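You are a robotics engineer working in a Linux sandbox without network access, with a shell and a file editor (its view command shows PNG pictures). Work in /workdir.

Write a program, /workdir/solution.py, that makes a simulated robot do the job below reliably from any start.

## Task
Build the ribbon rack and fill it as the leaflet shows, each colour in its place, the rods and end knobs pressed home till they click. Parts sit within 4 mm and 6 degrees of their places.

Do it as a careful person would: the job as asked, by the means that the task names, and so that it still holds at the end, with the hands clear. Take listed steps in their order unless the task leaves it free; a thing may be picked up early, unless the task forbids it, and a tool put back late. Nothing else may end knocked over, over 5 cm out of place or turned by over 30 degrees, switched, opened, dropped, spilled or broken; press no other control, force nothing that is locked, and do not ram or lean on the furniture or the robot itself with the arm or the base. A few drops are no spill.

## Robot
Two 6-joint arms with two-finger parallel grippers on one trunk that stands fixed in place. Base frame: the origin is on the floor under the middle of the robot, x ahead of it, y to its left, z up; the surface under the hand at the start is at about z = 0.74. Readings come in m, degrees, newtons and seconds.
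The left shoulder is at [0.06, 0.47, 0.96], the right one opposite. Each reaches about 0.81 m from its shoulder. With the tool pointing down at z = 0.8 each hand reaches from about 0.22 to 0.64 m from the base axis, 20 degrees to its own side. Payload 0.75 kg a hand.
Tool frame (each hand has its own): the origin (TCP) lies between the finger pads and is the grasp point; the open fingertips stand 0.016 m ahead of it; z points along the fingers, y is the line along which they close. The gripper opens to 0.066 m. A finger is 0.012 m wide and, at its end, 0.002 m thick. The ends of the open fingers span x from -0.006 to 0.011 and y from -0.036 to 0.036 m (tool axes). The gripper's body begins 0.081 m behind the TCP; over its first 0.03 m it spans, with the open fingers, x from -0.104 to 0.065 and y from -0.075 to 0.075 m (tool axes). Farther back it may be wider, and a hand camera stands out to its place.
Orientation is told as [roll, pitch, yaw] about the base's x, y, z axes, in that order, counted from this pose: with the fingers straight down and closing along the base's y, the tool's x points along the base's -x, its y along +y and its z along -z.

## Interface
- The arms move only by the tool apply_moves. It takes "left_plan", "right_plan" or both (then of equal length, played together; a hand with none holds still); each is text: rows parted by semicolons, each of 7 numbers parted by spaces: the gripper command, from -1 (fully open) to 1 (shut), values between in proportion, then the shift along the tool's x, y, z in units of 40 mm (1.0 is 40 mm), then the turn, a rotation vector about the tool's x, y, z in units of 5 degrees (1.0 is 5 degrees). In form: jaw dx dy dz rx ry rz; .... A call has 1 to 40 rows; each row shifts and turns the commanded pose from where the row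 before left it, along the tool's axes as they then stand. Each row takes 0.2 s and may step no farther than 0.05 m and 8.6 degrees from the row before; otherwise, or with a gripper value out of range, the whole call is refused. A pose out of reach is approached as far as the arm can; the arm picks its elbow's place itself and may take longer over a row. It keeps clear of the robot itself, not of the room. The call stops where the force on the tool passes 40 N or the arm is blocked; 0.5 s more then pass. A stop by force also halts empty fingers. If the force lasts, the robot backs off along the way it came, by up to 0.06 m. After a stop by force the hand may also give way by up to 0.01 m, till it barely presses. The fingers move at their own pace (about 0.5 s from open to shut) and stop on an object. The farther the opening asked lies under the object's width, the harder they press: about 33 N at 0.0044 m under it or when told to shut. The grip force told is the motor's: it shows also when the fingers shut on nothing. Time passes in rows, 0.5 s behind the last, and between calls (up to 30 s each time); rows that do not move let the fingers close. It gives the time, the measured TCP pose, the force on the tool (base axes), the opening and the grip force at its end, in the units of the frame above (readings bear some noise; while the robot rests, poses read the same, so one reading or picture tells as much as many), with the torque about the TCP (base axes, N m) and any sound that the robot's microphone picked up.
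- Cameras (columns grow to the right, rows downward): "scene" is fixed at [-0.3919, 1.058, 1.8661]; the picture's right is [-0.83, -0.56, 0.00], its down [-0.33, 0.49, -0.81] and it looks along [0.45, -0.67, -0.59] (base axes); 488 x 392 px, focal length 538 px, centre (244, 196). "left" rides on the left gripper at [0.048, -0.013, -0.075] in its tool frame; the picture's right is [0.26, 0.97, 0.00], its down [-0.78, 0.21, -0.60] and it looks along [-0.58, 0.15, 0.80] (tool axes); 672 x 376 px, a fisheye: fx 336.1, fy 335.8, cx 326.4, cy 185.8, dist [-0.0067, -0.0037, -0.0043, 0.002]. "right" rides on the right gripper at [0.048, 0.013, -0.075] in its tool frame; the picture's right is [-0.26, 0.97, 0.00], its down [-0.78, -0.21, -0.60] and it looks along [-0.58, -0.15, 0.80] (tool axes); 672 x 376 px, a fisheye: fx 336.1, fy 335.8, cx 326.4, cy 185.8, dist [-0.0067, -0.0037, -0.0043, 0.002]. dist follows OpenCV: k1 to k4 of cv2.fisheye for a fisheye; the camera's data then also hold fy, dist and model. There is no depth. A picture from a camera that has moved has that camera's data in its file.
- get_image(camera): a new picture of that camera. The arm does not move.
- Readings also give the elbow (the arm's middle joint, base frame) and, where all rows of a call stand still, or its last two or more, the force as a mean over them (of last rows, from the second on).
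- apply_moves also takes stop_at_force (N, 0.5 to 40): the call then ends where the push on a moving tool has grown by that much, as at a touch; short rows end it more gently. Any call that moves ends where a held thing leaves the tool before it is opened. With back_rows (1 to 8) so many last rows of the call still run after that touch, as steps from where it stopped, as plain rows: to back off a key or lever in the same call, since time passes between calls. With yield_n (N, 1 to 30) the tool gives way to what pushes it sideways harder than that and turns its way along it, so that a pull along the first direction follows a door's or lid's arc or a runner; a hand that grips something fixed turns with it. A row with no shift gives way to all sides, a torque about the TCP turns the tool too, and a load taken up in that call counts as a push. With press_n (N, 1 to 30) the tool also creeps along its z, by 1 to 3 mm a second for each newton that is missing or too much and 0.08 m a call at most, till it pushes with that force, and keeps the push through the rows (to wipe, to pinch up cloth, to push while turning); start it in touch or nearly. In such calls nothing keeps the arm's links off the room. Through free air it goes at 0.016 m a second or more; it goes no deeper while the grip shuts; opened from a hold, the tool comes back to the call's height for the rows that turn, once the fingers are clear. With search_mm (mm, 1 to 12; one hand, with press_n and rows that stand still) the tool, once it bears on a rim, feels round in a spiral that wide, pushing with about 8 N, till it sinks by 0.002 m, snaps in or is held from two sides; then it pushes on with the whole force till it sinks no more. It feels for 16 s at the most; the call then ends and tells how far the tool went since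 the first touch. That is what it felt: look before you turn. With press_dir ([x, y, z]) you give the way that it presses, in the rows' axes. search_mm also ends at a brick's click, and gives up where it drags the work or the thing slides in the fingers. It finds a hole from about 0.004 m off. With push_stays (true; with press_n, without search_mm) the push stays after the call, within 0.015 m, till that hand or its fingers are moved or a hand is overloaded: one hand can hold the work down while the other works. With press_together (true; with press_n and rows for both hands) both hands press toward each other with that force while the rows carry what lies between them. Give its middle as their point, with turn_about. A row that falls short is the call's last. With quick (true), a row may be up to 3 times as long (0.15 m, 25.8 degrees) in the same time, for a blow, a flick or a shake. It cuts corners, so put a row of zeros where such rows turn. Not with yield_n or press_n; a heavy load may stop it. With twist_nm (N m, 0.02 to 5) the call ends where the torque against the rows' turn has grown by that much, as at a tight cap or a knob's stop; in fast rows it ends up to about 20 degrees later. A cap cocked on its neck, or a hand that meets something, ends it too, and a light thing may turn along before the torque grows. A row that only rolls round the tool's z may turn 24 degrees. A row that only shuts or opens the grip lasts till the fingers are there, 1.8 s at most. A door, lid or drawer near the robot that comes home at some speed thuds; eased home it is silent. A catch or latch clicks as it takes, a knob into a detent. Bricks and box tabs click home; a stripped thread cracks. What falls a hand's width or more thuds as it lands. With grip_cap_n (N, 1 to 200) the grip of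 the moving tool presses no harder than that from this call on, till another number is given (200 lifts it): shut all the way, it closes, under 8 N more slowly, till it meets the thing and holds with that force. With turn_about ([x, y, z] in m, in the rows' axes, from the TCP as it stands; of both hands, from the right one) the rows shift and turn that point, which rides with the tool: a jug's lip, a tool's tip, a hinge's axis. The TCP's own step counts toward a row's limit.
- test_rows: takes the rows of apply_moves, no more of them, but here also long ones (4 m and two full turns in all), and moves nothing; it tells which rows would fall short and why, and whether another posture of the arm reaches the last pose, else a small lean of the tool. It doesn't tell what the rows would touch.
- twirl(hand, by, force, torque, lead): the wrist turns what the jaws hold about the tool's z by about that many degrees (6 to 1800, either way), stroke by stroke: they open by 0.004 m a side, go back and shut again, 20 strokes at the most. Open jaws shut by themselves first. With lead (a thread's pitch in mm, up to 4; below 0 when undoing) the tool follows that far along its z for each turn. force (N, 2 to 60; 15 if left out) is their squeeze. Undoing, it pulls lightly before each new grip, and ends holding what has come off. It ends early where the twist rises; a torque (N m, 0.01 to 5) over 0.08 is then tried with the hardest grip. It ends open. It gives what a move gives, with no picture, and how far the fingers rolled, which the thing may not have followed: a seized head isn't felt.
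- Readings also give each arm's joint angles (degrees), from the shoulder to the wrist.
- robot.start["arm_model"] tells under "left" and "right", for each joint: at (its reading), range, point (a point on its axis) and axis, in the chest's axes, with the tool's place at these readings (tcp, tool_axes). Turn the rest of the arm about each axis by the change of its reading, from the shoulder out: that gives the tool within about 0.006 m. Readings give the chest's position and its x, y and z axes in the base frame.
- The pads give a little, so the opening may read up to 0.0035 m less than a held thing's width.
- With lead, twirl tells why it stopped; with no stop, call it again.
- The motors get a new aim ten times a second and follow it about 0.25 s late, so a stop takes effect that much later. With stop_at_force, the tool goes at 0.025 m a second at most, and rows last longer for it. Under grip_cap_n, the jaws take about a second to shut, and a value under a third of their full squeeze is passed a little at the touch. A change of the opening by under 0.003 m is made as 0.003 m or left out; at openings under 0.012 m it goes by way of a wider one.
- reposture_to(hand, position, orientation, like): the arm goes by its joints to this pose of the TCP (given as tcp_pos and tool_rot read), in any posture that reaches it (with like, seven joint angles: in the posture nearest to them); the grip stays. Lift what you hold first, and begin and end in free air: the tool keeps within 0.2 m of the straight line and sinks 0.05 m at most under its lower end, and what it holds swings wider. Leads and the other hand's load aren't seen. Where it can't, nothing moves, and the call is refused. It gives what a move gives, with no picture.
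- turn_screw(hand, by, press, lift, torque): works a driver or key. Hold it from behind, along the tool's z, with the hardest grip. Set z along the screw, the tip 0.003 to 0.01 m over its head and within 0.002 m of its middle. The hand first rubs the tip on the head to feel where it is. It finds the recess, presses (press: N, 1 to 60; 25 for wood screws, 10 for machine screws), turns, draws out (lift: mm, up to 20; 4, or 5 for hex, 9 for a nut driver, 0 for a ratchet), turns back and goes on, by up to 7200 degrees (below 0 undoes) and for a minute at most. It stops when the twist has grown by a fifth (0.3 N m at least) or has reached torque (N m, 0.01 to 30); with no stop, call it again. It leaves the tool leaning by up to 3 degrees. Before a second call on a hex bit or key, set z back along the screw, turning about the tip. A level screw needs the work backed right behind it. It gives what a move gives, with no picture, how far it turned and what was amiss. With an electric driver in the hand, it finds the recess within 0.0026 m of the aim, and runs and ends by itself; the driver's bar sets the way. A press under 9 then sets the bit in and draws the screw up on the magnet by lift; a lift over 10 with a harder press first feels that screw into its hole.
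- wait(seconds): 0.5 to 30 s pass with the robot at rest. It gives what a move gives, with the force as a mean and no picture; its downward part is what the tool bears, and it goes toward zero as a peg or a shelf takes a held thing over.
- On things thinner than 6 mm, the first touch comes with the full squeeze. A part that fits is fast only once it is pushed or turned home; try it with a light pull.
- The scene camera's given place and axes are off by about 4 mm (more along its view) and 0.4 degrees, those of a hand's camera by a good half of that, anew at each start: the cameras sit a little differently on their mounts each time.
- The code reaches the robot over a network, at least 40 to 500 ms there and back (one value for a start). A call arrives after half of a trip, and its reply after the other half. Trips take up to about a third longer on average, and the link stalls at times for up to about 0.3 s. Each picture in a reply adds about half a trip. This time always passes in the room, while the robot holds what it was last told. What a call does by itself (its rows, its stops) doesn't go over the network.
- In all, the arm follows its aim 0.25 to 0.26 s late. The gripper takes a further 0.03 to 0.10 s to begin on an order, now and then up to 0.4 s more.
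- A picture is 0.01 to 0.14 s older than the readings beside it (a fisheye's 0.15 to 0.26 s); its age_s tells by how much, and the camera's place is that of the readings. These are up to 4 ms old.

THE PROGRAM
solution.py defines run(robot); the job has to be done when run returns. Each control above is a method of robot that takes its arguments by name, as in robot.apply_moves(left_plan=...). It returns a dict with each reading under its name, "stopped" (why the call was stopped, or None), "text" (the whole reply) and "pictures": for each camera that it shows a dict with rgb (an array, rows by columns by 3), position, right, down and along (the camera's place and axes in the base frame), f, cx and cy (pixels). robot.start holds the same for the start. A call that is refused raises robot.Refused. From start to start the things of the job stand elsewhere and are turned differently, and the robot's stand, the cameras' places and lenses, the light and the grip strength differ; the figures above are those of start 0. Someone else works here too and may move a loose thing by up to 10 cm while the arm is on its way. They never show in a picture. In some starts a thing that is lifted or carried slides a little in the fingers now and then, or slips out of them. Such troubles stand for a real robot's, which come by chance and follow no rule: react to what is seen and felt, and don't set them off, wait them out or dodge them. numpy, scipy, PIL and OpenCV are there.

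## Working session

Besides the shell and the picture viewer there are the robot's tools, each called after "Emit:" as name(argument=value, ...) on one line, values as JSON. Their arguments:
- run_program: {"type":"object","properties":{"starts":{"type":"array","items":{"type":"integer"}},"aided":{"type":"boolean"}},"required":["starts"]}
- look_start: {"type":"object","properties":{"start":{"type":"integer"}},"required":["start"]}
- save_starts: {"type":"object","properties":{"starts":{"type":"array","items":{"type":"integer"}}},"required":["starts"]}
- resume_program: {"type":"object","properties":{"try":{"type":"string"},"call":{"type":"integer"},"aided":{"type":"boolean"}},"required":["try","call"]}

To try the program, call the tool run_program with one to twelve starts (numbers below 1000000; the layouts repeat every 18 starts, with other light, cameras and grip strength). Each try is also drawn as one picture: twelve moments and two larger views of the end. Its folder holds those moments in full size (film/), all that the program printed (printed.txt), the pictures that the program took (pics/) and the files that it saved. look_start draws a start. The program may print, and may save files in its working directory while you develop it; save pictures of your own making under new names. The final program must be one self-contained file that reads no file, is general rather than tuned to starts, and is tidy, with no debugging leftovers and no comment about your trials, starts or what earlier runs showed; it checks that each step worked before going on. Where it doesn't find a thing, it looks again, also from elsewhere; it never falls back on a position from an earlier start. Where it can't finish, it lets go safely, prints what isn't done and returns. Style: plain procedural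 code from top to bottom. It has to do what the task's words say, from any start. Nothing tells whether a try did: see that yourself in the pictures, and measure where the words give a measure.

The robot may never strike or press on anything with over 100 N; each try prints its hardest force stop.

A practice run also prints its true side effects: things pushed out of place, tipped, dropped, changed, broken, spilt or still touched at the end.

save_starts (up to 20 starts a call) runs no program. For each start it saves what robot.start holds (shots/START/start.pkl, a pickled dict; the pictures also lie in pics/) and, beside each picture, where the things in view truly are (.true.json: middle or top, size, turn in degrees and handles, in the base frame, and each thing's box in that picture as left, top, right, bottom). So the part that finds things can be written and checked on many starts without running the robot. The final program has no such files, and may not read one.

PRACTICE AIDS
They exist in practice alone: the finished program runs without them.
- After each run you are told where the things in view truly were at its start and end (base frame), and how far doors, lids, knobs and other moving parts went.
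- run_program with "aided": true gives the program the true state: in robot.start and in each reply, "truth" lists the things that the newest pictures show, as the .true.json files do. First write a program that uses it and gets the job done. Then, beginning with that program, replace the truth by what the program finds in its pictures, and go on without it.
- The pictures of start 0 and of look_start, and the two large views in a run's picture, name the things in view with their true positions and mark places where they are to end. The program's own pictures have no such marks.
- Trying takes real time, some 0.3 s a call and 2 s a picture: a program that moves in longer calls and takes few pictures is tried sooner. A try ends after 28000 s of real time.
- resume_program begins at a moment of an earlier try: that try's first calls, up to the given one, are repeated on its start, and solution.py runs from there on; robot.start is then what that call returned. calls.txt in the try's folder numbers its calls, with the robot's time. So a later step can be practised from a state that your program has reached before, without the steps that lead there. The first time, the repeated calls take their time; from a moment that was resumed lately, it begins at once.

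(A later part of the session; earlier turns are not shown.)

```bash
cd /workdir/w; cat p4_*.py p5_*.py
```

```text
# ---------------------------------------------------------------- finding things

def footprints(group, T, eye, height, size, cell):
    """For each colour of some shapes that lie at T: where the eye sees it, cast on a level plane."""
    labels = np.zeros((size, size), np.uint8)
    colours = sorted({form["colour"] for form, _ in group})
    for form, place in group:
        for solid in form["solids"]:
            rays = apply(T @ place, solid["corners"]) - eye
            cast = eye[:2] + rays[:, :2] * (height - eye[2]) / np.minimum(rays[:, 2:], -0.02)
            corners = cv2.convexHull(((cast - T[:2, 3]) / cell + size // 2).astype(np.float32))
            cv2.fillConvexPoly(labels, (corners * 16).astype(np.int32), colours.index(form["colour"]) + 1, shift=4)
    return {colour: (labels == k + 1).astype(np.float32) for k, colour in enumerate(colours)}


def scan(view, group, rest, centre, reach, yaws, cell, known=()):
    """Slides and turns a group of shapes over the picture, as it lies level in a resting pose. Gives the
    best pose for each turn with its score (1 at the most), the best first. known: things that cover their places."""
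    eye = where(view["hand"] + " eye")[:3, 3]
    radius = max(np.linalg.norm(apply(place, solid["corners"]), axis=1).max()
                 for form, place in group for solid in form["solids"])
    half = int((radius * 1.3 + 0.012) / cell)
    steps = np.arange(-int(reach / cell) - half, int(reach / cell) + half + 1) * cell
    grid = np.stack(np.broadcast_arrays(centre[0] + steps, centre[1] + steps[:, None], rest[2, 3]), -1)
    pixels, shown = plane_pixels(view, grid)
    shown &= sample(paint(view, known, 2), pixels) < 0.5
    tints = tint(sample(view["image"], pixels)) - view["white"]
    evidence = {colour: ((2 * likeness(tints, colour) - 1) * shown).astype(np.float32)
                for colour in {form["colour"] for form, _ in group}}
    band = np.ones((2 * int(np.clip(radius / 12 / cell, 2, 3)) + 1,) * 2)
    results = []
    for yaw in yaws:
        T = pose(turn(Z, yaw), [centre[0], centre[1], 0]) @ rest
        scores = 0
        for colour, inside in footprints(group, T, eye, rest[2, 3], 2 * half + 1, cell).items():
            rim, around = inside - cv2.erode(inside, band), cv2.dilate(inside, band) - inside
            template = sum(share * mask / (mask.sum() + 1) for share, mask in ((0.3, inside), (0.3, rim), (-0.4, around)))
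            scores = scores + cv2.matchTemplate(evidence[colour], template, cv2.TM_CCORR) / len(evidence)
        _, score, _, (column, row) = cv2.minMaxLoc(scores)
        results.append((score, moved(T, [steps[column + half], steps[row + half], 0])))
    return sorted(results, key=lambda result: -result[0])


def seen(view, name, share=0.6, count=12, kinds=(OUTLINE, HOLLOW, FAINT)):
    points, found = support(view["marks"].get(name, NO_MARKS), kinds)
    return points >= count and found >= share


def save_filter():
    return snapshot(), world["cov"].copy(), {n: (t["parent"], t["lost"]) for n, t in things.items()}


def restore_filter(saved):
    world["cov"] = saved[1].copy()
    for name, (parent, lost) in saved[2].items():
        things[name].update(parent=parent, lost=lost)
    correct(saved[0], np.zeros(len(saved[1])))


def find_eye(view):
    """Finds how a camera sits on its hand by the fingers' outlines. Gives the share of them that was found."""
    hand, fits = view["hand"], []
    eye, fingers = hand + " eye", [f"{hand} finger {side}" for side in (-1, 1)]
    for step in np.ndindex(3, 3, 3):
        put(eye, hand, moved(MOUNT[hand], (np.array(step) - 1) * 3 * MM), spread(1.5, 0.2))
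        share = support(np.vstack(list(settle(view, fingers)[1].values())))[1]
        fits.append((share - apart(MOUNT[hand], things[eye]["pose"])[0] * 4, things[eye]["pose"]))
    share, T = max(fits, key=lambda option: option[0])
    put(eye, hand, pose(MOUNT[hand][:3, :3], T[:3, 3]), spread(0.8, 0.25))
    fit(view, fingers)
    view["fingers"] = paint(view, fingers, 5)
    return share


def freedom(name):
    """The frame, given in a thing's own, in whose xy plane it may slide: that of the pads, or the level."""
    if things[name]["parent"] in HANDS:
        return inverse(things[name]["pose"]) @ pose(turn(X, 90), [0.0025, 0, 0.008])
    return pose(where(name)[:3, :3].T)


def unsettle(name, mm, degrees):
    """Allows for a thing having slid."""
    A, tilt = adjoint(freedom(name)), degrees / 4 * (things[name]["parent"] in HANDS)
    loosen(name, A @ spread([mm, mm, 0], [tilt, tilt, degrees]) @ A.T)


def agreement(marks, name):
    """For a thing and all that rides on it: edge points found less those missed, and the share found."""
    points, share = support(np.vstack([NO_MARKS] + [rows for other, rows in marks.items() if riding(other, name)]))
    return points * (2 * share - 1), share if points >= 12 else 1


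def second_guess(view, name, before, sought):
    """Tries whether a thing fits the picture better a little way off, starting from the filter as it was
    before the picture. Gives the filter from which the better fit starts."""
    first, first_marks = save_filter(), view["marks"]
    shown = [other for other in first_marks if riding(other, name)]
    mm, degrees = (6, 12) if things[name]["parent"] in HANDS else (12, 4 if name in HOLDERS else 12)
    steps = [(x, y, 0) for x in (0, -1, 1) for y in (0, -1, 1)] + [(0, 0, -1), (0, 0, 1)]
    best = -np.inf, None
    for x, y, z in steps:
        restore_filter(before)
        F = freedom(name)
        things[name]["pose"] = things[name]["pose"] @ F @ shift(x * mm, y * mm, 0) @ pose(turn(Z, z * degrees)) @ inverse(F)
        unsettle(name, mm * 0.6, degrees * 0.6)
        score, share = agreement(settle(view, shown)[1], name)
        if score > best[0]:
            best = score, things[name]["pose"]
        if share > 0.87 and score > 30:
            break
    restore_filter(before)
    things[name]["pose"] = best[1]
    unsettle(name, mm * 0.6, degrees * 0.6)
    guess = save_filter()
    fit(view, sought)
    if agreement(view["marks"], name)[0] > max(0, agreement(first_marks, name)[0]) * 1.1 + 8:
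        return guess
    restore_filter(first)
    view["marks"] = first_marks
    return before


def follow(view, names):
    """Corrects the filter by a picture, minding that these things may have slid."""
    sought = list(dict.fromkeys(root(name) for name in names if not lost(name)))
    before = save_filter()
    fit(view, sought)
    for name in sought:
        if agreement(view["marks"], name)[1] < 0.8:
            before = second_guess(view, name, before, sought)


HOLDERS = ("mat", "tray", "base")
SPOOL_HOMES = [(x, y, 34) for x in (-98, 0, 98) for y in (84, 28, -28, -84)]
RODS, KNOBS, SPOOLS = ([f"{kind} {k + 1}" for k in range(n)] for kind, n in (("rod", 3), ("knob", 3), ("spool", 12)))
LEAFLET = [("red", "orange", "yellow", "green", "blue"), ("purple", "pink", "purple", "pink"), ("teal", "black", "teal")]
SPOOL_COLOURS = [colour for row in LEAFLET for colour in row]


def add_parts():
    """Enters all things, as not yet found, with the parts in their holders."""
    for name, form in (("mat", mat_shape()), ("tray", tray_shape()), ("base", base_shape()), ("bar", bar_shape()),
                       ("stand", stand_shape())):
        put(name, None, np.eye(4), spread(0, 0), form)
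        things[name]["lost"] = True
    put("slab", None, np.eye(4), spread(0, 0), slab_shape())
    put("upright", "mat", shift(0.3, -0.4, 6 + TENON), spread([0.5, 0.3, 0.1], [0.3, 0.1, 0.2]), upright_shape())
    for name, home, end in zip(RODS, ROD_HOMES, ROD_ENDS):
        put(name, "mat", shift(*home), spread([0.3, 0.7, 0.2], [0.2, 0, 0.3]), rod_shape(end))
    for name, home in zip(KNOBS, KNOB_HOMES):
        put(name, "mat", shift(*home), spread([0.3, 0.7, 0.2], [0.3, 0, 0.5]), knob_shape())
    for name, home in zip(SPOOLS, SPOOL_HOMES):
        put(name, "tray", shift(*home), spread([0.3, 0.7, 0.2], [0.3, 0, 0.3]), spool_shape("ribbon"))


def read_colours(view):
    """Adds what the picture shows of each spool's colour to its votes."""
    camera = where(view["hand"] + " eye")
    for name in SPOOLS:
        T = where(name)
        up = unit((inverse(T) @ camera)[:3, 3] * [1, 0, 1])
        rim = np.array([turn(Y, a) @ up * SPOOL_RADIUS * MM + Y * y * MM for a in range(-40, 41, 10) for y in (-3, 0, 3)])
        pixels, shown = plane_pixels(view, apply(T, rim))
        tints = tint(sample(view["image"], pixels[shown])) - view["white"]
        votes = np.array([likeness(tints, colour).sum() for colour in SPOOL_COLOURS])
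        things[name]["votes"] = things[name].get("votes", 0) + votes
    rows, columns = linear_sum_assignment([-np.sqrt(things[name]["votes"]) for name in SPOOLS])
    for row, column in zip(rows, columns):
        things[SPOOLS[row]]["shape"]["colour"] = SPOOL_COLOURS[column]
        things[SPOOLS[row]]["sure"] = things[SPOOLS[row]]["votes"][column] > max(8, 0.8 * things[SPOOLS[row]]["votes"].max())


def try_poses(view, name, candidates, cov):
    """Fits a thing to the picture from each of some poses in the room, and keeps the fit with the most
    edge points found. A thing that is about where it was known to be corrects the arm's errors too."""
    eye, saved, best = view["hand"] + " eye", save_filter(), None
    for T in candidates:
        off = to_twist(inverse(where(name)) @ T)
        if lost(name) or off @ np.linalg.solve(doubt(name, eye) + cov(T) + spread(3, 2), off) > 16:
            put(name, None, T, cov(T))
        else:
            measure(name, eye, inverse(where(eye)) @ T, cov(T) + spread(3, 2))
        fit(view, [name])
        score = agreement(view["marks"], name)[0]
        if best is None or score > best[0]:
            best = score, view["marks"], save_filter()
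        restore_filter(saved)
    restore_filter(best[2])
    view["marks"] = best[1]
    return saved


def level(mm, degrees, up=0.1, tilt=0.05):
    """The covariance of a thing that lies on something level, as a function of its pose."""
    return lambda T: spread([mm, mm, up], [tilt, tilt, degrees], T[:3, :3].T)


def find_holder(view, name, centre, yaws):
    """Looks for the mat, the tray or the base, with the parts that are on it."""
    parts = sorted(family(name)[1:], key=lambda part: on(name, part)[2, 3])
    group = [(things[one]["shape"], on(name, one)) for one in [name] + parts]
    rest = pose(None, [0, 0, TABLE + BASE_SIZE[2] * MM * (name == "base")])
    T = scan(view, group, rest, centre, 0.2, yaws, 5 * MM)[0][1]
    T = scan(view, group, rest, T[:2, 3], 0.05, heading(T) + np.arange(-6, 7, 2), 3 * MM)[0][1]
    bare = name == "base" and not parts
    saved = try_poses(view, name, [T @ pose(turn(Z, yaw)) for yaw in ((0, 90, 180, 270) if bare else (0,))], level(8, 3))
    shown = [part for part in parts if support(view["marks"].get(part, NO_MARKS))[0] >= 8]
    if (seen(view, name, 0.7, 50) and 2 * sum(seen(view, part, 0.6, 8) for part in shown) >= len(shown)
            and (not bare or seen(view, name, 0.6, 30, [HOLLOW]))):
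        return True
    restore_filter(saved)
    return False


def rests(name):
    """The ways a part can lie on something level: its pose over that, and through how many degrees it may be turned."""
    if name == "bar":
        return [(shift(0, 0, BAR_FOOT), 180), (shift(0, 0, 6.6) @ pose(turn(Y, 90)), 360)]
    if name == "upright":
        return [(shift(0, 0, TENON), 360)] + [(shift(0, 0, UPRIGHT_HALF) @ pose(turn(X, a)), 360) for a in (90, -90)]
    if name in RODS:
        return [(shift(0, 0, 10.4) @ pose(turn(X, 3.5)), 360)]
    radius, half = (SPOOL_RADIUS, SPOOL_WIDTH / 2) if name in SPOOLS else (KNOB_RADIUS, KNOB_HALF)
    flat = [(shift(0, 0, half) @ pose(turn(X, a)), 1) for a in ((90,) if name in SPOOLS else (90, -90))]
    return flat + [(shift(0, 0, radius), 180 if name in SPOOLS else 360)]


def ground(points):
    """The height of the table, or of the holder that lies on it, under the highest placed of some points."""
    height = TABLE
    for name in HOLDERS:
        plate = things[name]["shape"]["solids"][0]["corners"]
        local = apply(inverse(where(name)), points)
        if not lost(name) and ((local > plate.min(0)) & (local < plate.max(0)))[:, :2].all(1).any():
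            height = max(height, apply(where(name), plate)[:, 2].max())
    return height


def find_loose(view, name, centre):
    """Looks for a part that lies about by itself."""
    things[name].update(parent=None, pose=where(name), lost=True)
    form, eye = things[name]["shape"], where(view["hand"] + " eye")[:3, 3]
    alike = [other for other, thing in things.items() if thing["shape"] and thing["shape"]["colour"] == form["colour"]
             and not lost(other) and other not in HOLDERS]
    candidates = []
    for rest, turns in rests(name):
        found = scan(view, [(form, np.eye(4))], moved(rest, Z * (TABLE + 4 * MM)), centre, 0.18, range(0, turns, 10),
                     2 * MM, alike)
        kept = []
        for score, T in found:
            if len(kept) < 3 and score > 0.1 and all(apart(T, other)[0] > 0.012 or apart(T, other)[1] > 25 for other in kept):
                kept.append(T)
        for T in kept:
            rise = ground(T[None, :3, 3]) - TABLE - 4 * MM
            candidates.append(moved(T, (eye - T[:3, 3]) * rise / (eye[2] - T[2, 3])))
    if not candidates:
        return False
    saved = try_poses(view, name, candidates, level(4, 6, 3, 6))
    if seen(view, name, 0.7, 14):
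        return True
    restore_filter(saved)
    return False


# ---------------------------------------------------------------- moving
# A joint rests short of its command: it sags under the arm's weight, and friction holds it within a band.
# A second filter follows the commanded pose, the sags and the bands, and the commands lead by that lag.

LAG = np.array([-2.6, -1.5, -1.0, -1.0, 0.15, 1.04, 0.43, 0.16, 0.21, 0.13])     # four sags a metre, six bands
LAG_SPREAD = np.array([0.35, 0.5, 2.0, 2.0, 0.03, 0.12, 0.07, 0.04, 0.04, 0.04])
AIM_NOISE = spread(0.55, 0.15)
STIFFNESS = np.array([2.8, 4.2, 4.0, 1.15, 2.7, 0.23])                           # N m a degree
OPEN = 66 * MM


class Trouble(Exception):
    """A step has not worked."""


def start_arms(robot):
    start_filter(robot.start)
    world.update(robot=robot, reply=robot.start)
    for hand, arm in arms.items():
        arm.update(opening=OPEN, ways=np.zeros(6), lag=LAG, weight=0, push=np.zeros(6), sighted=False,
                   lag_cov=np.diag(np.r_[np.zeros(6), LAG_SPREAD] ** 2))
        q = joints_for(hand, arm["read"])
        reset_aim(hand, links(hand, q + lag(hand, q, np.zeros(6)))[0], 0.7)


def joint_twists(hand, q):
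    """The tool's twist in the room for a degree of each joint."""
    _, points, axes = links(hand, q)
    return np.column_stack([np.cross(points, axes), axes]).T * DEG


def lag_slopes(hand, q, ways):
    T, points, axes = links(hand, q)
    lever = np.einsum("ij,ij->i", np.cross(Z, T[:3, 3] - T[:3, 2] * 0.1 - points), axes)
    return np.hstack([np.diag(lever)[:, 1:5], np.diag(ways * [1, 0.2 + 1.8 * lever[1], 1, 1, 1, 1])])


def lag(hand, q, ways):
    """By how many degrees the commands lie ahead of the joints."""
    arm = arms[hand]
    T = links(hand, q)[0]
    force = arm["push"][:3] + Z * arm["weight"]
    wrench = np.r_[force, np.cross(T[:3, 3], force) + arm["push"][3:]]
    return lag_slopes(hand, q, ways) @ arm["lag"] + wrench @ joint_twists(hand, q) / DEG / STIFFNESS


def push_with(hand, force=(0, 0, 0), point=(0, 0, 0), torque=(0, 0, 0)):
    """From now on the commands lead by as much as a hand needs for a force at a point of the room and a torque."""
    arms[hand]["push"] = np.r_[force, np.cross(point - where(hand)[:3, 3], force) + torque]


def reset_aim(hand, T, share):
    """Takes T for the commanded pose, give or take a share of the bands and sags."""
    arm = arms[hand]
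    q = joints_for(hand, T)
    A = joint_twists(hand, q) * share * (arm["lag"][4:] + 0.4)
    arm.update(aim=T, lag_cov=block_diag(A @ A.T, arm["lag_cov"][6:, 6:]))


def learn_lag(hand, before):
    """Corrects the lags by the joints that have clearly moved the way they were led."""
    arm = arms[hand]
    q = joints_for(hand, arm["read"])
    ahead = joints_for(hand, arm["aim"]) - q - lag(hand, q, np.zeros(6))
    beyond = abs(ahead) > lag(hand, q, np.ones(6)) - lag(hand, q, np.zeros(6)) + 0.2
    led = (arm["ways"] != 0) & ((abs(q - before) > 0.4) | arm["far"])
    arm["ways"], led = np.where(beyond & ~led, np.sign(ahead), arm["ways"]), led | beyond
    if not led.any():
        return
    to_joints = np.linalg.inv(joint_twists(hand, q))
    A = np.hstack([-to_joints, lag_slopes(hand, q, arm["ways"])])[led]
    noise = to_joints @ adjoint(arm["read"])
    noise = (noise @ AIM_NOISE @ noise.T + np.eye(6) * 0.06 ** 2)[np.ix_(led, led)]
    cov = arm["lag_cov"] + np.diag(np.r_[np.zeros(6), LAG_SPREAD * 0.06] ** 2)
    A0 = adjoint(arm["read"])
    cov[:6, :6] += A0 @ spread(0.1, 0.02) @ A0.T
    miss = (joints_for(hand, arm["aim"]) - q - lag(hand, q, arm["ways"]))[led]
    if miss @ np.linalg.solve(A @ cov @ A.T + noise, miss) > 30:
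        cov[:6, :6] += A0 @ spread(2, 0.4) @ A0.T
    gain = cov @ A.T @ np.linalg.inv(A @ cov @ A.T + noise)
    change = gain @ miss
    arm.update(aim=from_twist(change[:6]) @ arm["aim"], lag=arm["lag"] + change[6:], lag_cov=cov - gain @ A @ cov)


def reading_for(hand, T):
    """What the readings say when the tool is truly at T."""
    distance, angle = apart(where(hand), T)
    T = T @ from_twist(-to_twist(things[hand]["pose"]) * np.exp(-(distance + angle * 0.003) / 0.06))
    read = T
    for _ in range(3):
        read = read @ inverse(true_tool(hand, read)[0]) @ T
    return read


def line(A, B, step=30, twist=5):
    """Poses on the straight way from A to B, one for each row; step in mm, twist in degrees."""
    distance, angle = apart(A, B)
    count = int(max(distance / (step * MM), angle / twist)) + 1
    return [blend(A, B, (k + 1) / count) for k in range(count)]


def sweep(hand, A, B):
    """Poses on the way from A to B by the joints."""
    a, b = joints_for(hand, A), joints_for(hand, B)
    poses = [links(hand, a + (b - a) * part)[0] for part in np.linspace(0, 1, 7)]
    distance, angle = np.sum([apart(P, Q) for P, Q in zip(poses, poses[1:])], axis=0)
    count = int(max(distance / 0.04, angle / 7.5)) + 1
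    return [links(hand, a + (b - a) * (k + 1) / count)[0] for k in range(count - 1)] + [B]


def rows_for(hand, path, opening):
    """The rows that take the tool along a path of true poses."""
    arm, rows = arms[hand], []
    reached, ways, run = joints_for(hand, arm["read"]), np.zeros(6), np.zeros(6)
    for T in path:
        q = joints_for(hand, reading_for(hand, T))
        step = np.where(abs(q - reached) > 0.05, q - reached, 0)
        run = np.where(step * run < 0, step, run + step)
        ways, reached = np.sign(run), reached + step
        for aim in line(arm["aim"], links(hand, q + lag(hand, q, ways))[0], 49, 8.4):
            rows.append(np.r_[1 - 2 * opening / OPEN, to_twist(inverse(arm["aim"]) @ aim) / np.repeat([0.04, 5 * DEG], 3)])
            arm["aim"] = aim
    arm.update(ways=np.where(abs(run) > 0.5, ways, 0), far=abs(run) > 2)
    return rows


def held_by(hand):
    return next((name for name, thing in things.items() if thing["parent"] == hand and not name.startswith(hand)), None)


def listen(reply):
    sounds = " ".join(line for line in reply["text"].split("\n") if line.startswith("heard"))
    world["snapped"] = world.get("snapped") or "snap" in sounds or "click" in sounds
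    return reply


def take_reply(reply):
    world["reply"] = listen(reply)
    for hand in HANDS:
        note_pose(hand, read_pose(reply, hand))
        note_gap(hand, reply[hand + "_finger_gap"])


def drive(paths, openings=None, rest=2, free=True, **options):
    """Takes the hands along their paths of true poses. free: they are not meant to touch anything."""
    plans, before = {}, {hand: joints_for(hand, arms[hand]["read"]) for hand in paths}
    for hand, path in paths.items():
        arms[hand]["opening"] = (openings or {}).get(hand, arms[hand]["opening"])
        plans[hand] = rows_for(hand, path, arms[hand]["opening"])
    count = max(len(rows) for rows in plans.values()) + rest
    for hand, rows in plans.items():
        rows += [np.r_[1 - 2 * arms[hand]["opening"] / OPEN, np.zeros(6)]] * (count - len(rows))
    for first in range(0, count, 40):
        texts = {hand + "_plan": "; ".join(" ".join(f"{value:.6f}" for value in row) for row in rows[first:first + 40])
                 for hand, rows in plans.items()}
        take_reply(world["robot"].apply_moves(**texts, **options))
        stopped = world["reply"]["stopped"]
        for hand in HANDS:
            if stopped:
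                reset_aim(hand, arms[hand]["read"], 0.7)
            elif any(key.startswith(hand + " hand out of reach") for key in world["reply"]):
                reset_aim(hand, arms[hand]["aim"], 6)
            name = held_by(hand)
            if name and arms[hand]["gap"] < 5 * MM:
                things[name].update(parent=None, pose=where(name), lost=True)
                arms[hand]["weight"] = 0
                raise Trouble(f"the {name} has slipped from the fingers")
        if stopped:
            raise Trouble(f"a move was stopped: {stopped}")
    for hand in paths:
        if free:
            learn_lag(hand, before[hand])


def move(hand, T, step=30, **options):
    drive({hand: line(where(hand), T, step, min(5, step / 2))}, **options)


def grip(hand, opening, rest=3):
    drive({hand: []}, {hand: opening}, rest)


def snap(hand):
    view = make_view(hand, listen(world["robot"].get_image(camera=hand))["pictures"][hand])
    if not arms[hand]["sighted"]:
        arms[hand]["sighted"] = find_eye(view) > 0.9
    return view


def look(hand, sought=()):
    view = snap(hand)
    follow(view, sought)
    return view


def tool_pose(p, yaw=0, pitch=0):
    """A pose with the fingers down, then swung forward by pitch and turned by yaw."""
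    return pose(turn(Z, yaw) @ turn(Y, -pitch) @ DOWN, p)
```

```bash
cd /workdir/w; cat p6_*.py p7_*.py
```

```text
# ---------------------------------------------------------------- free space

def depths(solid, points):
    """About how far points, in a solid's frame, lie outside it."""
    if "planes" in solid:
        return (points @ solid["planes"].T - solid["offsets"]).max(1)
    along = (points - solid["start"]) @ solid["axis"]
    across = np.linalg.norm(points - solid["start"] - np.outer(along, solid["axis"]), axis=1)
    return np.maximum(across - solid["radius"], np.maximum(-along, along - solid["length"]))


def skin(form):
    """Points spread over a shape's surface."""
    if "skin" not in form:
        found = []
        for solid in form["solids"]:
            cell, corners = np.clip(solid["reach"] / 6, 4 * MM, 14 * MM), solid["corners"]
            parts = np.linspace(0, 1, int(2 * solid["reach"] / cell) + 2)[:, None, None, None]
            points = np.vstack([corners, (corners[:, None] * parts + corners * (1 - parts)).reshape(-1, 3)])
            points = points[depths(solid, points) > -MM]
            found.append(points[np.unique((points / cell).round(), axis=0, return_index=True)[1]])
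        form["skin"] = np.vstack(found)
    return form["skin"]


def solids_of(parts):
    """The solids of some shapes at their poses, each with the room's pose in its frame; their middles and reaches."""
    found = [(solid, inverse(T), apply(T, solid["centre"])) for form, T in parts for solid in form["solids"]]
    return found, np.array([middle for _, _, middle in found]), np.array([solid["reach"] for solid, _, _ in found])


def obstacles(hand, but=()):
    """The solids that a hand has to keep clear of."""
    return solids_of([(thing["shape"], where(name)) for name, thing in things.items()
                      if thing["shape"] and not lost(name) and not riding(name, hand) and name not in but])


def hand_points(hand, opening, loaded=False):
    """Points of a hand and, if loaded, of what it holds, in the tool's frame."""
    points = [skin(things[hand]["shape"])]
    points += [skin(things[f"{hand} finger {side}"]["shape"]) + Y * side * opening / 2 for side in (-1, 1)]
    points += [apply(thing["pose"], skin(thing["shape"])) for name, thing in things.items()
               if loaded and thing["parent"] == hand and not name.startswith(hand)]
    return np.vstack(points)


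def clearance(points, around, enough=0.03, floor=TABLE):
    """How far points of the room stay from the table and from some obstacles, up to enough."""
    solids, middles, reaches = around
    least = min(enough, points[:, 2].min() - floor)
    outside = np.maximum(np.maximum(points.min(0) - middles, middles - points.max(0)), 0)
    for k in np.flatnonzero(np.linalg.norm(outside, axis=1) < reaches + enough):
        least = min(least, depths(solids[k][0], apply(solids[k][1], points)).min())
    return least


def arm_gap(hand, T, other_tool):
    """The distance between the middle lines of the two forearms and wrists, with the tools at these poses."""
    lines, parts = [], np.linspace(0, 1, 8)[:, None]
    for one, P in ((hand, T), (OTHER[hand], other_tool)):
        elbow, wrist = links(one, joints_for(one, P))[1][2:4]
        lines.append(np.vstack([wrist + (end - wrist) * parts for end in (elbow, apply(P, -0.08 * Z))]))
    return np.linalg.norm(lines[0][:, None] - lines[1], axis=2).min()


def raised(hand, T, height):
    """A pose lifted to a height, and drawn toward the shoulder where the arm needs that."""
    T = moved(T, Z * max(0, height - T[2, 3]))
    inward = unit((shoulder(hand) - T[:3, 3]) * [1, 1, 0])
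    return next((P for P in (moved(T, inward * k * 0.01) for k in range(20)) if ease(hand, P) > 2), T)


def route(hand, T, opening):
    """The lowest path to a pose that keeps well clear of everything."""
    here, around = where(hand), obstacles(hand)
    points, best = hand_points(hand, opening, True), None
    away = []
    if not held_by(hand) and clearance(apply(here, points), around) < 6 * MM:
        away = line(here, here @ shift(0, 0, -35), 18)
        here = away[-1]
    wanted = min([0.02] + [clearance(apply(P, points), around) - 2 * MM for P in (here, T)])
    for height in (0, 0.86, 0.91, 0.96, 1.01, 1.06)[3 * any(map(lost, HOLDERS)):]:
        over = [raised(hand, P, height) if P[2, 3] < height else P for P in (here, T)]
        path = sweep(hand, *over)
        path = line(here, over[0], 35) * (over[0] is not here) + path + line(over[1], T, 35) * (over[1] is not T)
        checks = [blend(A, B, part) for A, B in zip([here] + path, path) for part in (0.5, 1)]
        spare = min(clearance(apply(P, points), around) - min(0.02, wanted + 0.15 * min(apart(P, here)[0], apart(P, T)[0]))
                    for P in checks)
        if best is None or spare > best[0]:
            best = spare, path
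        if spare >= 0:
            break
    return away + best[1]


def travel(goals, openings=None):
    """Takes hands to their goals through free space."""
    openings = openings or {}
    drive({hand: route(hand, T, max(arms[hand]["gap"], openings.get(hand, 0))) for hand, T in goals.items()}, openings)


def make_room(hand):
    """Takes a hand up to its own side."""
    T = tool_pose([0.3, -0.36 * SIDE[hand], 1.03], 20 * SIDE[hand], 10)
    if apart(where(hand), T)[0] > 0.03:
        travel({hand: T})


def clear_way(hand, T):
    """Takes the other hand away if it is near the way to a pose."""
    if min(arm_gap(hand, P, where(OTHER[hand])) for P in sweep(hand, where(hand), T)[1:] + [T]) < 0.2:
        make_room(OTHER[hand])


def gaze(target, distance, azimuth, slant):
    """The tool's pose at which its camera has a target in the clear part of its picture."""
    R = tool_pose(target, azimuth, slant - 27)
    return R @ pose(None, -turn(Y, -27) @ Z * distance) @ shift(-48, 0, 75)


def bearing(hand, point):
    """The direction in which a point lies from a hand's shoulder."""
    way = point - shoulder(hand)
    return np.arctan2(way[1], way[0]) / DEG


def hand_solids(hand, G, opening):
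    """A hand's solids as obstacles, with its tool at G."""
    parts = [(things[hand]["shape"], G)]
    parts += [(things[f"{hand} finger {side}"]["shape"], G @ pose(None, Y * side * opening / 2)) for side in (-1, 1)]
    return solids_of(parts)


def in_the_way(eye, target, around):
    """Whether an obstacle stands between an eye and a point, some way short of that point."""
    ray, length = unit(target - eye)[None], np.linalg.norm(target - eye) - 0.035
    return any(crosses(solid, apply(T, eye), ray @ T[:3, :3].T, np.array([length]))[0] for solid, T, _ in around[0])


def plan_gaze(hand, target, distance, azimuth, slant, other_tools=()):
    """A pose with a clear view of a target, near to the wanted one. other_tools: where the other hand will be."""
    other = OTHER[hand]
    groups = [obstacles(hand, [name for name in things if other_tools and riding(name, other)])]
    groups += [hand_solids(other, T, OPEN) for T in other_tools]
    points, best = hand_points(hand, arms[hand]["gap"], True), (0, None)
    for cost, further, swung, tilted in sorted((further / 0.5 + abs(swung) / 200 + abs(tilted) / 120, further, swung, tilted)
                                               for further in (0, 0.05, 0.11) for swung in range(-90, 91, 15)
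                                               for tilted in (-30, -15, 0, 12)):
        T = gaze(target, distance + further, azimuth + swung, slant + tilted)
        worth = min(ease(hand, T) / 15, 1) * np.exp(-cost)
        if worth > best[0]:
            worth *= min([(clearance(apply(T, points), group, 0.05) - 0.02) / 0.03 for group in groups]
                         + [(arm_gap(hand, T, P) - 0.16) / 0.05 for P in other_tools])
        if worth > best[0]:
            worth *= 0.3 if any(in_the_way(apply(T, [0.048, 0, -0.075]), target, group) for group in groups) else 1
            best = max(best, (worth, T), key=lambda option: option[0])
    if best[1] is None:
        raise Trouble(f"the {hand} hand finds no place to look from")
    return best[1]


# ---------------------------------------------------------------- grasps
# A grasp is the tool's pose in a part's frame. A style is a grasp with the part's width there and a cost;
# it stands for all the grasps that the part's symmetries make of it.

ROLLS = [pose(turn(Y, angle)) for angle in range(0, 360, 10)]


def style(place, yaw, lean, depth, width, cost, side=np.eye(4), play=17):
    """place: the point between the pads, in mm; depth: how far that lies ahead of the TCP."""
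    G = shift(*place) @ side @ tool_pose((0, 0, 0), yaw, lean) @ shift(-2.5, 0, -depth)
    return {"grasp": G, "width": width * MM, "opening": min(OPEN, (width + play) * MM), "cost": cost + depth / 80}


def styles(name):
    """The ways to hold a part, and its symmetries."""
    if name in SPOOLS:
        return ([style((0, 0, 0), 90, lean, depth, 55.4, abs(lean - 15) / 200)
                 for lean, depth in ((0, 1), (12, 1), (22, 1), (22, 6), (45, 11), (60, 11))],
                ROLLS + [R @ pose(turn(X, 180)) for R in ROLLS])
    if name in KNOBS:
        return [style((0, -1, 0), yaw, lean, depth, 25, abs(lean - 35) / 300) for yaw in (90, -90)
                for lean, depth in ((0, 8), (20, 8), (35, 8), (35, 11), (50, 11))], ROLLS
    if name in RODS:
        end = ROD_ENDS[RODS.index(name)]
        return ([style((0, -4, 0), -90, lean, depth, 21.4, 0) for lean, depth in ((0, 5), (15, 5), (30, 7), (15, 10))]
                + [style((0, -s, 0), yaw, lean, depth, 11.4, abs(30 - lean) / 200) for s in (37, end - 37)
                   for yaw in (90, -90) for lean, depth in ((0, 11), (20, 11), (35, 6))]), ROLLS
    if name == "upright":
        return [style((12, 0, 85), 0, lean, 3, 18.8, abs(lean - 25) / 200, play=26)
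                for lean in (0, 15, 25, 35, 45)], [np.eye(4)]
    return ([style((0, y, 0), 90, lean, 8, 13.8, abs(y) / 200 + abs(lean - 20) / 300, play=play)
             for y, play in ((0, 11), (-50, 16), (50, 16)) for lean in (0, 20, 40)]
            + [style((0, y, 0), yaw, lean, 12, 11.8, 0, pose(turn(Y, 90)), 12)
               for y in (-22, 22) for yaw in (90, -90) for lean in (0, 20)]), [np.eye(4), pose(turn(Z, 180))]


def merit(hand, T, points, around):
    """From below 0 (not possible) to 1: how well a tool pose, and the way to it along the fingers, suits a hand."""
    eased = ease(hand, T)
    if eased > 0:
        eased = min(eased, ease(hand, T @ shift(0, 0, -50)) + 5)
    if eased <= 0:
        return -1
    clear = min(clearance(apply(T @ shift(0, 0, -back), points), around, 0.012) + back * 0.1 * MM for back in (0, 20, 45))
    roots = clearance(apply(T, points[points[:, 2] < -0.03]), around)
    return min(eased / 30, 1) ** 0.5 * np.clip(min((clear - 0.5 * MM) / (4 * MM), (roots - 4 * MM) / (12 * MM)), -1, 1)


def grasp_options(hand, name, T, ways):
    """For each of some styles, with the part at T: its merit and its best grasp."""
    before = {key: things[name][key] for key in ("parent", "pose")}
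    things[name].update(parent=None, pose=T)
    around = obstacles(hand, family(OTHER[hand]))
    things[name].update(before)
    options, symmetries = [], styles(name)[1]
    for way in ways:
        points, best = hand_points(hand, way["opening"]), (-1, way["grasp"])
        for G in sorted((S @ way["grasp"] for S in symmetries), key=lambda G: (T @ G)[2, 2]):
            most = np.exp(-way["cost"] - 0.4 * (1 + (T @ G)[2, 2]))
            if most > best[0] and (T @ G)[2, 2] < -0.2:
                best = max(best, (most * merit(hand, T @ G, points, around), G), key=lambda option: option[0])
        options.append(dict(way, merit=best[0], grasp=best[1]))
    return options


def meeting(grasps):
    """The best pose in the air for a part that both hands hold by these grasps, and its merit."""
    left, right = (grasps[hand][:3, 2] for hand in HANDS)
    own = np.column_stack([unit(left + right), unit(left - right), np.cross(unit(left + right), unit(left - right))])
    level = np.column_stack([-Z, -Y, np.cross(Z, Y)])
    poses = [pose(turn(Y, -ahead) @ turn(Z, yaw) @ turn(X, bank) @ level @ own.T, [x, 0, 0.99])
             for x in (0.33, 0.39) for ahead in (0, 25) for yaw in (-30, 0, 30) for bank in (-15, 15)]
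    merits = [min(ease(hand, T @ G @ shift(0, 0, -back)) for hand, G in grasps.items() for back in (0, 70)) for T in poses]
    return poses[int(np.argmax(merits))], max(merits) / 30


def plan_passing(name, giver, starts, ends, least):
    """The best way, if better than least, to pass a part from one of some grasps to one of some others."""
    taker, up, best = OTHER[giver], pose(None, 2 * Z), (least, None)
    for a in sorted(starts, key=lambda way: -way["merit"])[:6]:
        around = hand_solids(giver, up @ a["grasp"], a["width"] + 0.008)
        for b in sorted(ends, key=lambda way: -way["merit"])[:6]:
            points = hand_points(taker, b["opening"])
            most = 0.6 * min(a["merit"], b["merit"]) + 0.05 * (a["merit"] + b["merit"])
            for G in (S @ b["grasp"] for S in styles(name)[1][::2 if name != "bar" else 1]):
                if most <= best[0] or min(a["merit"], b["merit"]) <= 0 or not -0.5 < G[:3, 2] @ a["grasp"][:3, 2] < 0.6:
                    continue
                clear = clearance(apply(up @ G, points), around)
                bodies = clearance(apply(up @ G, points[points[:, 2] < -0.04]), around, 0.05)
                worth = most * min(1, clear / (5 * MM), (bodies - 0.01) / 0.03)
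                if worth > best[0]:
                    T, room = meeting({giver: a["grasp"], taker: G})
                    if worth * min(room, 1) > best[0]:
                        best = worth * min(room, 1), [(giver, a, a["grasp"], None), (taker, dict(b, grasp=G), b["grasp"], T)]
    return best


def plan_carry(name, goal, hands):
    """How to get a part to its goal in one of these hands: a list of steps, each a hand, a style with the
    grasp to take, the grasp as it is counted from then on, and the pose at which the part is passed over."""
    ways, holder = styles(name)[0], things[name]["parent"]
    ends = {hand: grasp_options(hand, name, goal, ways) for hand in hands}
    if holder in HANDS:
        gap = arms[holder]["gap"]
        held = {"grasp": on(name, holder), "width": gap, "opening": min(OPEN, gap + 0.01), "cost": 0, "merit": 1}
        starts = {holder: [held], OTHER[holder]: []}
        direct = [(holder, held, grasp_options(holder, name, goal, [held])[0])] * (holder in hands)
    else:
        starts = {hand: grasp_options(hand, name, where(name), ways) for hand in HANDS}
        direct = [(hand, a, b) for hand in hands for a, b in zip(starts[hand], ends[hand])]
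    best = max([(0.02, None)] + [(min(a["merit"], b["merit"]), [(hand, a, b["grasp"], None)]) for hand, a, b in direct],
               key=lambda plan: plan[0])
    for taker in hands if best[0] < 0.3 else ():
        best = max(best, plan_passing(name, OTHER[taker], starts[OTHER[taker]], ends[taker], best[0]), key=lambda plan: plan[0])
    if best[1] is None and holder in HANDS:
        best = plan_passing(name, holder, [held], [dict(way, merit=np.exp(-way["cost"])) for way in ways], 0.02)
    if best[1] is None:
        raise Trouble(f"there is no way to carry the {name}")
    return best[1]


def plan_brace(spot, other_tool, present):
    """The left tool's pose on the upright at which its shut fingertips bear on the back, at or near a spot.
    other_tool: where the right hand will be; present: a pose that is kept if it is nearly as good."""
    U, points = where("upright"), hand_points("left", 0)
    around = obstacles("left", family("right") + ["upright"])
    other = hand_solids("right", other_tool, arms["right"]["gap"])
    plate, roots, best = things["upright"]["shape"]["solids"][0], points[points[:, 2] < -0.03], (0, None)
    for lower in (0, 0.02, 0.04, 0.06):
        for yaw in range(-135, -29, 15):
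            for lean in (45, 55, 65, 75):
                T = tool_pose((0, 0, 0), yaw, lean)
                turned = apply(T, points)
                tip = turned[np.argmin(turned[:, 1] + 9 * (points[:, 2] < 0.01))]
                T = moved(T, np.array([spot[0], UPRIGHT_HALF * MM, spot[2] - lower]) - tip)
                most = np.exp(-abs(yaw + 90) / 300 - lower / 0.04 + 0.3 * np.allclose(T, present))
                if most > best[0] and spot[2] - lower > 0.025:
                    worth = min(merit("left", U @ T, points, around), depths(plate, apply(T, roots)).min() / 0.02,
                                (clearance(apply(U @ T, roots), other, 0.06) - 0.01) / 0.03)
                    best = max(best, (most * worth, T), key=lambda option: option[0])
    if best[1] is None:
        raise Trouble("the left hand cannot get behind the upright")
    return best[1]
```

```bash
cd /workdir/w; cat p8_*.py
```

```text
# ---------------------------------------------------------------- looking round

def nearest_hand(point):
    """The hand that looks at a point best: an empty one, and the nearer."""
    return min(HANDS, key=lambda hand: np.linalg.norm(shoulder(hand) - point) + 0.3 * bool(held_by(hand)))


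def view_of(point, distance, swung=0):
    """Takes a picture of a point from above. Gives it unfitted."""
    hand = nearest_hand(point)
    clear_way(hand, gaze(point, distance, bearing(hand, point) + swung, 35))
    T = plan_gaze(hand, point, distance, bearing(hand, point) + swung, 35)
    travel({hand: T}, {} if held_by(hand) else {hand: OPEN})
    return snap(hand)


def survey():
    """Finds the mat, the tray and the base, and reads the spools' colours."""
    spots = {"left": np.array([0.45, 0.26, TABLE]), "right": np.array([0.45, -0.38, TABLE])}
    for number, (azimuth, slant) in enumerate(((0, 27), (-25, 35), (25, 35), (0, 15), (-45, 40), (45, 40))):
        if number >= 3 and not lost("mat") and not lost("tray") and all(things[name]["sure"] for name in SPOOLS):
            break
        travel({hand: gaze(spots[hand], 0.42, azimuth, slant) for hand in HANDS})
        for hand, name, middle in (("left", "mat", -0.1 * Y), ("right", "tray", 0 * Y)):
            view = snap(hand)
            follow(view, [name])
            if seen(view, name, 0.7, 30) or find_holder(view, name, spots[hand] - middle, range(-30, 31, 5)):
                spots[hand] = apply(where(name), middle)
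                if name == "tray":
                    read_colours(view)
    if lost("mat") or lost("tray"):
        raise Trouble("the mat or the tray is not in sight")
    world["middle"] = (apply(where("mat"), -0.0965 * Y) + where("tray")[:3, 3]) / 2
    put("stand", None, pose(None, world["middle"]), spread(0, 0))
    things["base"]["pose"] = pose(None, world["middle"])
    things["bar"]["pose"] = where("mat") @ shift(*BAR_HOME)
    locate("base")
    locate("bar")


def recognise(view, name, spot):
    """Whether a picture shows a thing: where it was, in its holder that has been moved, or by itself."""
    carrier = root(name)
    follow(view, [name])
    if carrier in HOLDERS and (lost(name) or agreement(view["marks"], carrier)[1] < 0.7 or carrier not in view["marks"]):
        bare = carrier == "base" and family("base") == ["base"]
        yaws = range(0, 180, 6) if bare else heading(where(carrier)) + np.arange(-45, 46, 5)
        if not find_holder(view, carrier, spot + where(carrier)[:3, 3] - where(name)[:3, 3], yaws):
            return False
    if name in HOLDERS or (not lost(name) and seen(view, name, 0.7, 10)):
        return True
    return find_loose(view, name, spot)


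def locate(name):
    """Finds a thing: looks where it last was, from several sides, and then all over the table."""
    last = where(name)[:3, 3]
    last = np.array([np.clip(last[0], 0.3, 0.62), last[1], min(last[2], TABLE + 0.03)])
    others = sorted((world["middle"] + [x, y, 0] for x in (-0.08, 0.1) for y in (-0.5, -0.3, -0.1, 0.1, 0.3, 0.5)),
                    key=lambda spot: np.linalg.norm(spot - last))
    big = name in HOLDERS or name == "upright"
    for spot, swung in [(last, 0), (last, 40), (last, -40)] + [(spot, 0) for spot in others]:
        if not recognise(view_of(spot, 0.38 if big else 0.3, swung), name, spot):
            continue
        spot = where(name)[:3, 3]
        for swung in (-30, 30):
            if recognise(view_of(spot, 0.33 if big else 0.2, swung), name, spot) and np.linalg.norm(where(name)[:3, 3] - spot) < 0.02:
                return
    raise Trouble(f"the {name} is not in sight")


# ---------------------------------------------------------------- placing the base
# The base is drawn over the table, till both arms reach all of the rack.

BRIDGE = BASE_SIZE[1] - SLOT_Y - SLOT_SIZE[1]
DRAG, DRAG_RADIUS = 8.0, 0.09      # the base's friction in N, and its lever about the middle


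def rack_ease(B):
    """How easily the arms reach the farthest places of a rack whose base lies at B."""
    needs = [("left", [tool_pose((0.026, 0.075, 0.09), 0, lean) for lean in (15, 30, 45)])]
    for x, z in ((-0.058, 0.045), (0.087, 0.115)):
        needs.append(("left", [tool_pose((x, 0.097, z), yaw, lean) for yaw in (-60, -75, -90) for lean in (45, 55)]))
        needs.append(("right", [pose(turn(Y, -roll), (x, 0.046, z)) @ tool_pose((0, 0, 0), 90, 22) for roll in (0, 20, 40)]))
    return min(max(ease(hand, B @ T) for T in poses) for hand, poses in needs)


def level_pose(x, y, yaw):
    return pose(turn(Z, yaw), [x, y, TABLE + BASE_SIZE[2] * MM])


def slide_path(corners):
    """Poses of the base, close together, along a line through some (x, y, yaw)."""
    path = []
    for a, b in zip(corners, corners[1:]):
        count = int(max(np.hypot(*np.subtract(b, a)[:2]) / 0.01, abs(b[2] - a[2]) / 5)) + 1
        path += [level_pose(*values) for values in np.linspace(a, b, count + 1)[1:]]
    return path


def plan_slide():
    """The way to a pose of the base at which the rack is in easy reach."""
    B, middle = where("base"), world["middle"]
    here = np.array([B[0, 3], B[1, 3], heading(B)])
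    points = skin(things["base"]["shape"])
    points = points[(points[:, 2] < -0.015) & (abs(points[:, :2]) > [0.115, 0.105]).any(1)]
    around = obstacles("base", family("left") + family("right"))

    def room(T):
        return clearance(apply(moved(T, Z * 0.002), points), around, 0.02, 0)

    goals = [(x, y, yaw) for x in middle[0] + np.arange(-0.1, 0.021, 0.02) for y in middle[1] + np.arange(-0.07, 0.071, 0.01)
             for yaw in range(-20, 21, 10)]
    worths = [min(rack_ease(level_pose(*goal)), 32) - 40 * np.hypot(*(goal - here)[:2]) - abs(goal[2]) / 10
              - abs(wrap(goal[2] - here[2])) / 20 - 1500 * max(0, 0.014 - room(level_pose(*goal))) for goal in goals]
    goal = np.array(goals[int(np.argmax(worths))])
    if 60 < here[2] - goal[2] or here[2] - goal[2] < -130:
        here[2] = here[2] % 360
    ways = [[here, goal]]
    ways += [[here, (x, y, here[2]), (x, y, goal[2]), goal] for x in middle[0] - np.array([0.03, 0.06])
             for y in middle[1] + np.arange(-0.03, 0.031, 0.01)]
    paths = [slide_path(corners) for corners in ways]
    return max(paths, key=lambda path: min(0.012, *map(room, path[2:] + path[-1:])) - len(path) * 2e-4)


def bridge_grips():
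    """The ways to pinch the strip between the base's slot and its edge."""
    middle = (SLOT_Y + SLOT_SIZE[1] + BASE_SIZE[1]) / 2
    return [style((SLOT_X + x, middle, -8), yaw, lean, 8, BRIDGE, abs(lean - 25) / 100 + abs(x) / 150, play=7)
            for lean in (-20, 0, 15, 30, 45) for yaw in (0, 180) for x in (0, -25, 25)]


def drag_to(hand, goal):
    """Draws the base a short way, leading by the force and the torque that its friction takes."""
    B, G = where("base"), on("base", hand)
    twist = to_twist(inverse(B) @ goal)
    drag = unit([twist[0], twist[1], twist[5] * DRAG_RADIUS]) * DRAG
    push_with(hand, B[:3, :2] @ drag[:2], B[:3, 3], Z * drag[2] * DRAG_RADIUS)
    arms[hand]["weight"] = 2
    hand_over("base", hand)
    try:
        drive({hand: [T @ G for T in line(B, goal, 6, 2.5)]}, rest=1, free=False)
    finally:
        push_with(hand)
        B = where("base")
        put("base", None, level_pose(B[0, 3], B[1, 3], heading(B)), spread([3, 3, 0.5], [0.5, 0.5, 3]))
    if not seen(look(hand, ["base"]), "base", 0.7, 40) or apart(where("base"), goal)[0] > 0.05:
        raise Trouble("the base has not followed the hand")
    log("   drag", tw(on("base", hand)).round(1), "short", tw(inverse(where("base")) @ goal).round(1), "base", tw(where("base")).round(1), "T", world["reply"][hand + "_wrist_torque"], "gap %.1f" % (arms[hand]["gap"] / MM))


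def slide_base(path):
    """Draws the base along as much of a path as one hand can follow."""
    options, around = [], obstacles("base", family("left") + family("right"))
    for hand in HANDS:
        for way in bridge_grips():
            G, points = way["grasp"], hand_points(hand, way["opening"])
            eases = np.minimum.accumulate([ease(hand, where("base") @ G @ shift(0, 0, -30))] + [ease(hand, B @ G) for B in path])
            count = 0
            while count < len(path) and eases[count + 1] > 6 and clearance(apply(path[count] @ G, points), around) > 4 * MM:
                count += 1
            options.append((count + min(eases[count], 20) / 5 - 4 * way["cost"], count, hand, way))
    _, count, hand, way = max(options, key=lambda option: option[0])
    if count < 1:
        raise Trouble("no hand reaches the base's slot")
    log("   slide", hand, count, "of", len(path), tw(way["grasp"]).round())
    make_room(OTHER[hand])
    travel({hand: raised(hand, where("base") @ way["grasp"], TABLE + 0.1)}, {hand: way["opening"]})
    for back in (28, 0):
        unsettle("base", 2, 1)
        if not seen(look(hand, ["base"]), "base", 0.7, 30, [HOLLOW]):
            raise Trouble("the base is not where it was")
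        move(hand, where("base") @ way["grasp"] @ shift(0, 0, -back), 15 if back else 6)
    try:
        grip(hand, 0, 4)
        if abs(arms[hand]["gap"] - way["width"] + MM) > 3 * MM:
            raise Trouble("the base is not between the fingers")
        for last in list(range(4, count - 1, 5)) + [count - 1]:
            drag_to(hand, path[last])
    finally:
        arms[hand]["weight"] = 0
        reset_aim(hand, arms[hand]["aim"], 1.5)
        drive({hand: [where(hand)]}, {hand: way["opening"]}, 3, False)
        move(hand, where(hand) @ shift(0, 0, -45), 8)
        put("base", None, level_pose(*where("base")[:2, 3], heading(where("base"))), spread([2, 2, 0.1], [0.05, 0.05, 1]))
    for name in HOLDERS:
        unsettle(name, 3, 1)
    look(hand, ["base"])


def place_base():
    for attempt in range(8):
        if rack_ease(where("base")) > (22 if attempt < 3 else 14) and abs(heading(where("base"))) < 30:
            return
        try:
            slide_base(plan_slide())
        except Trouble as trouble:
            print(f"base: {trouble}")
            locate("base")
    raise Trouble("the base would not come within reach")
```

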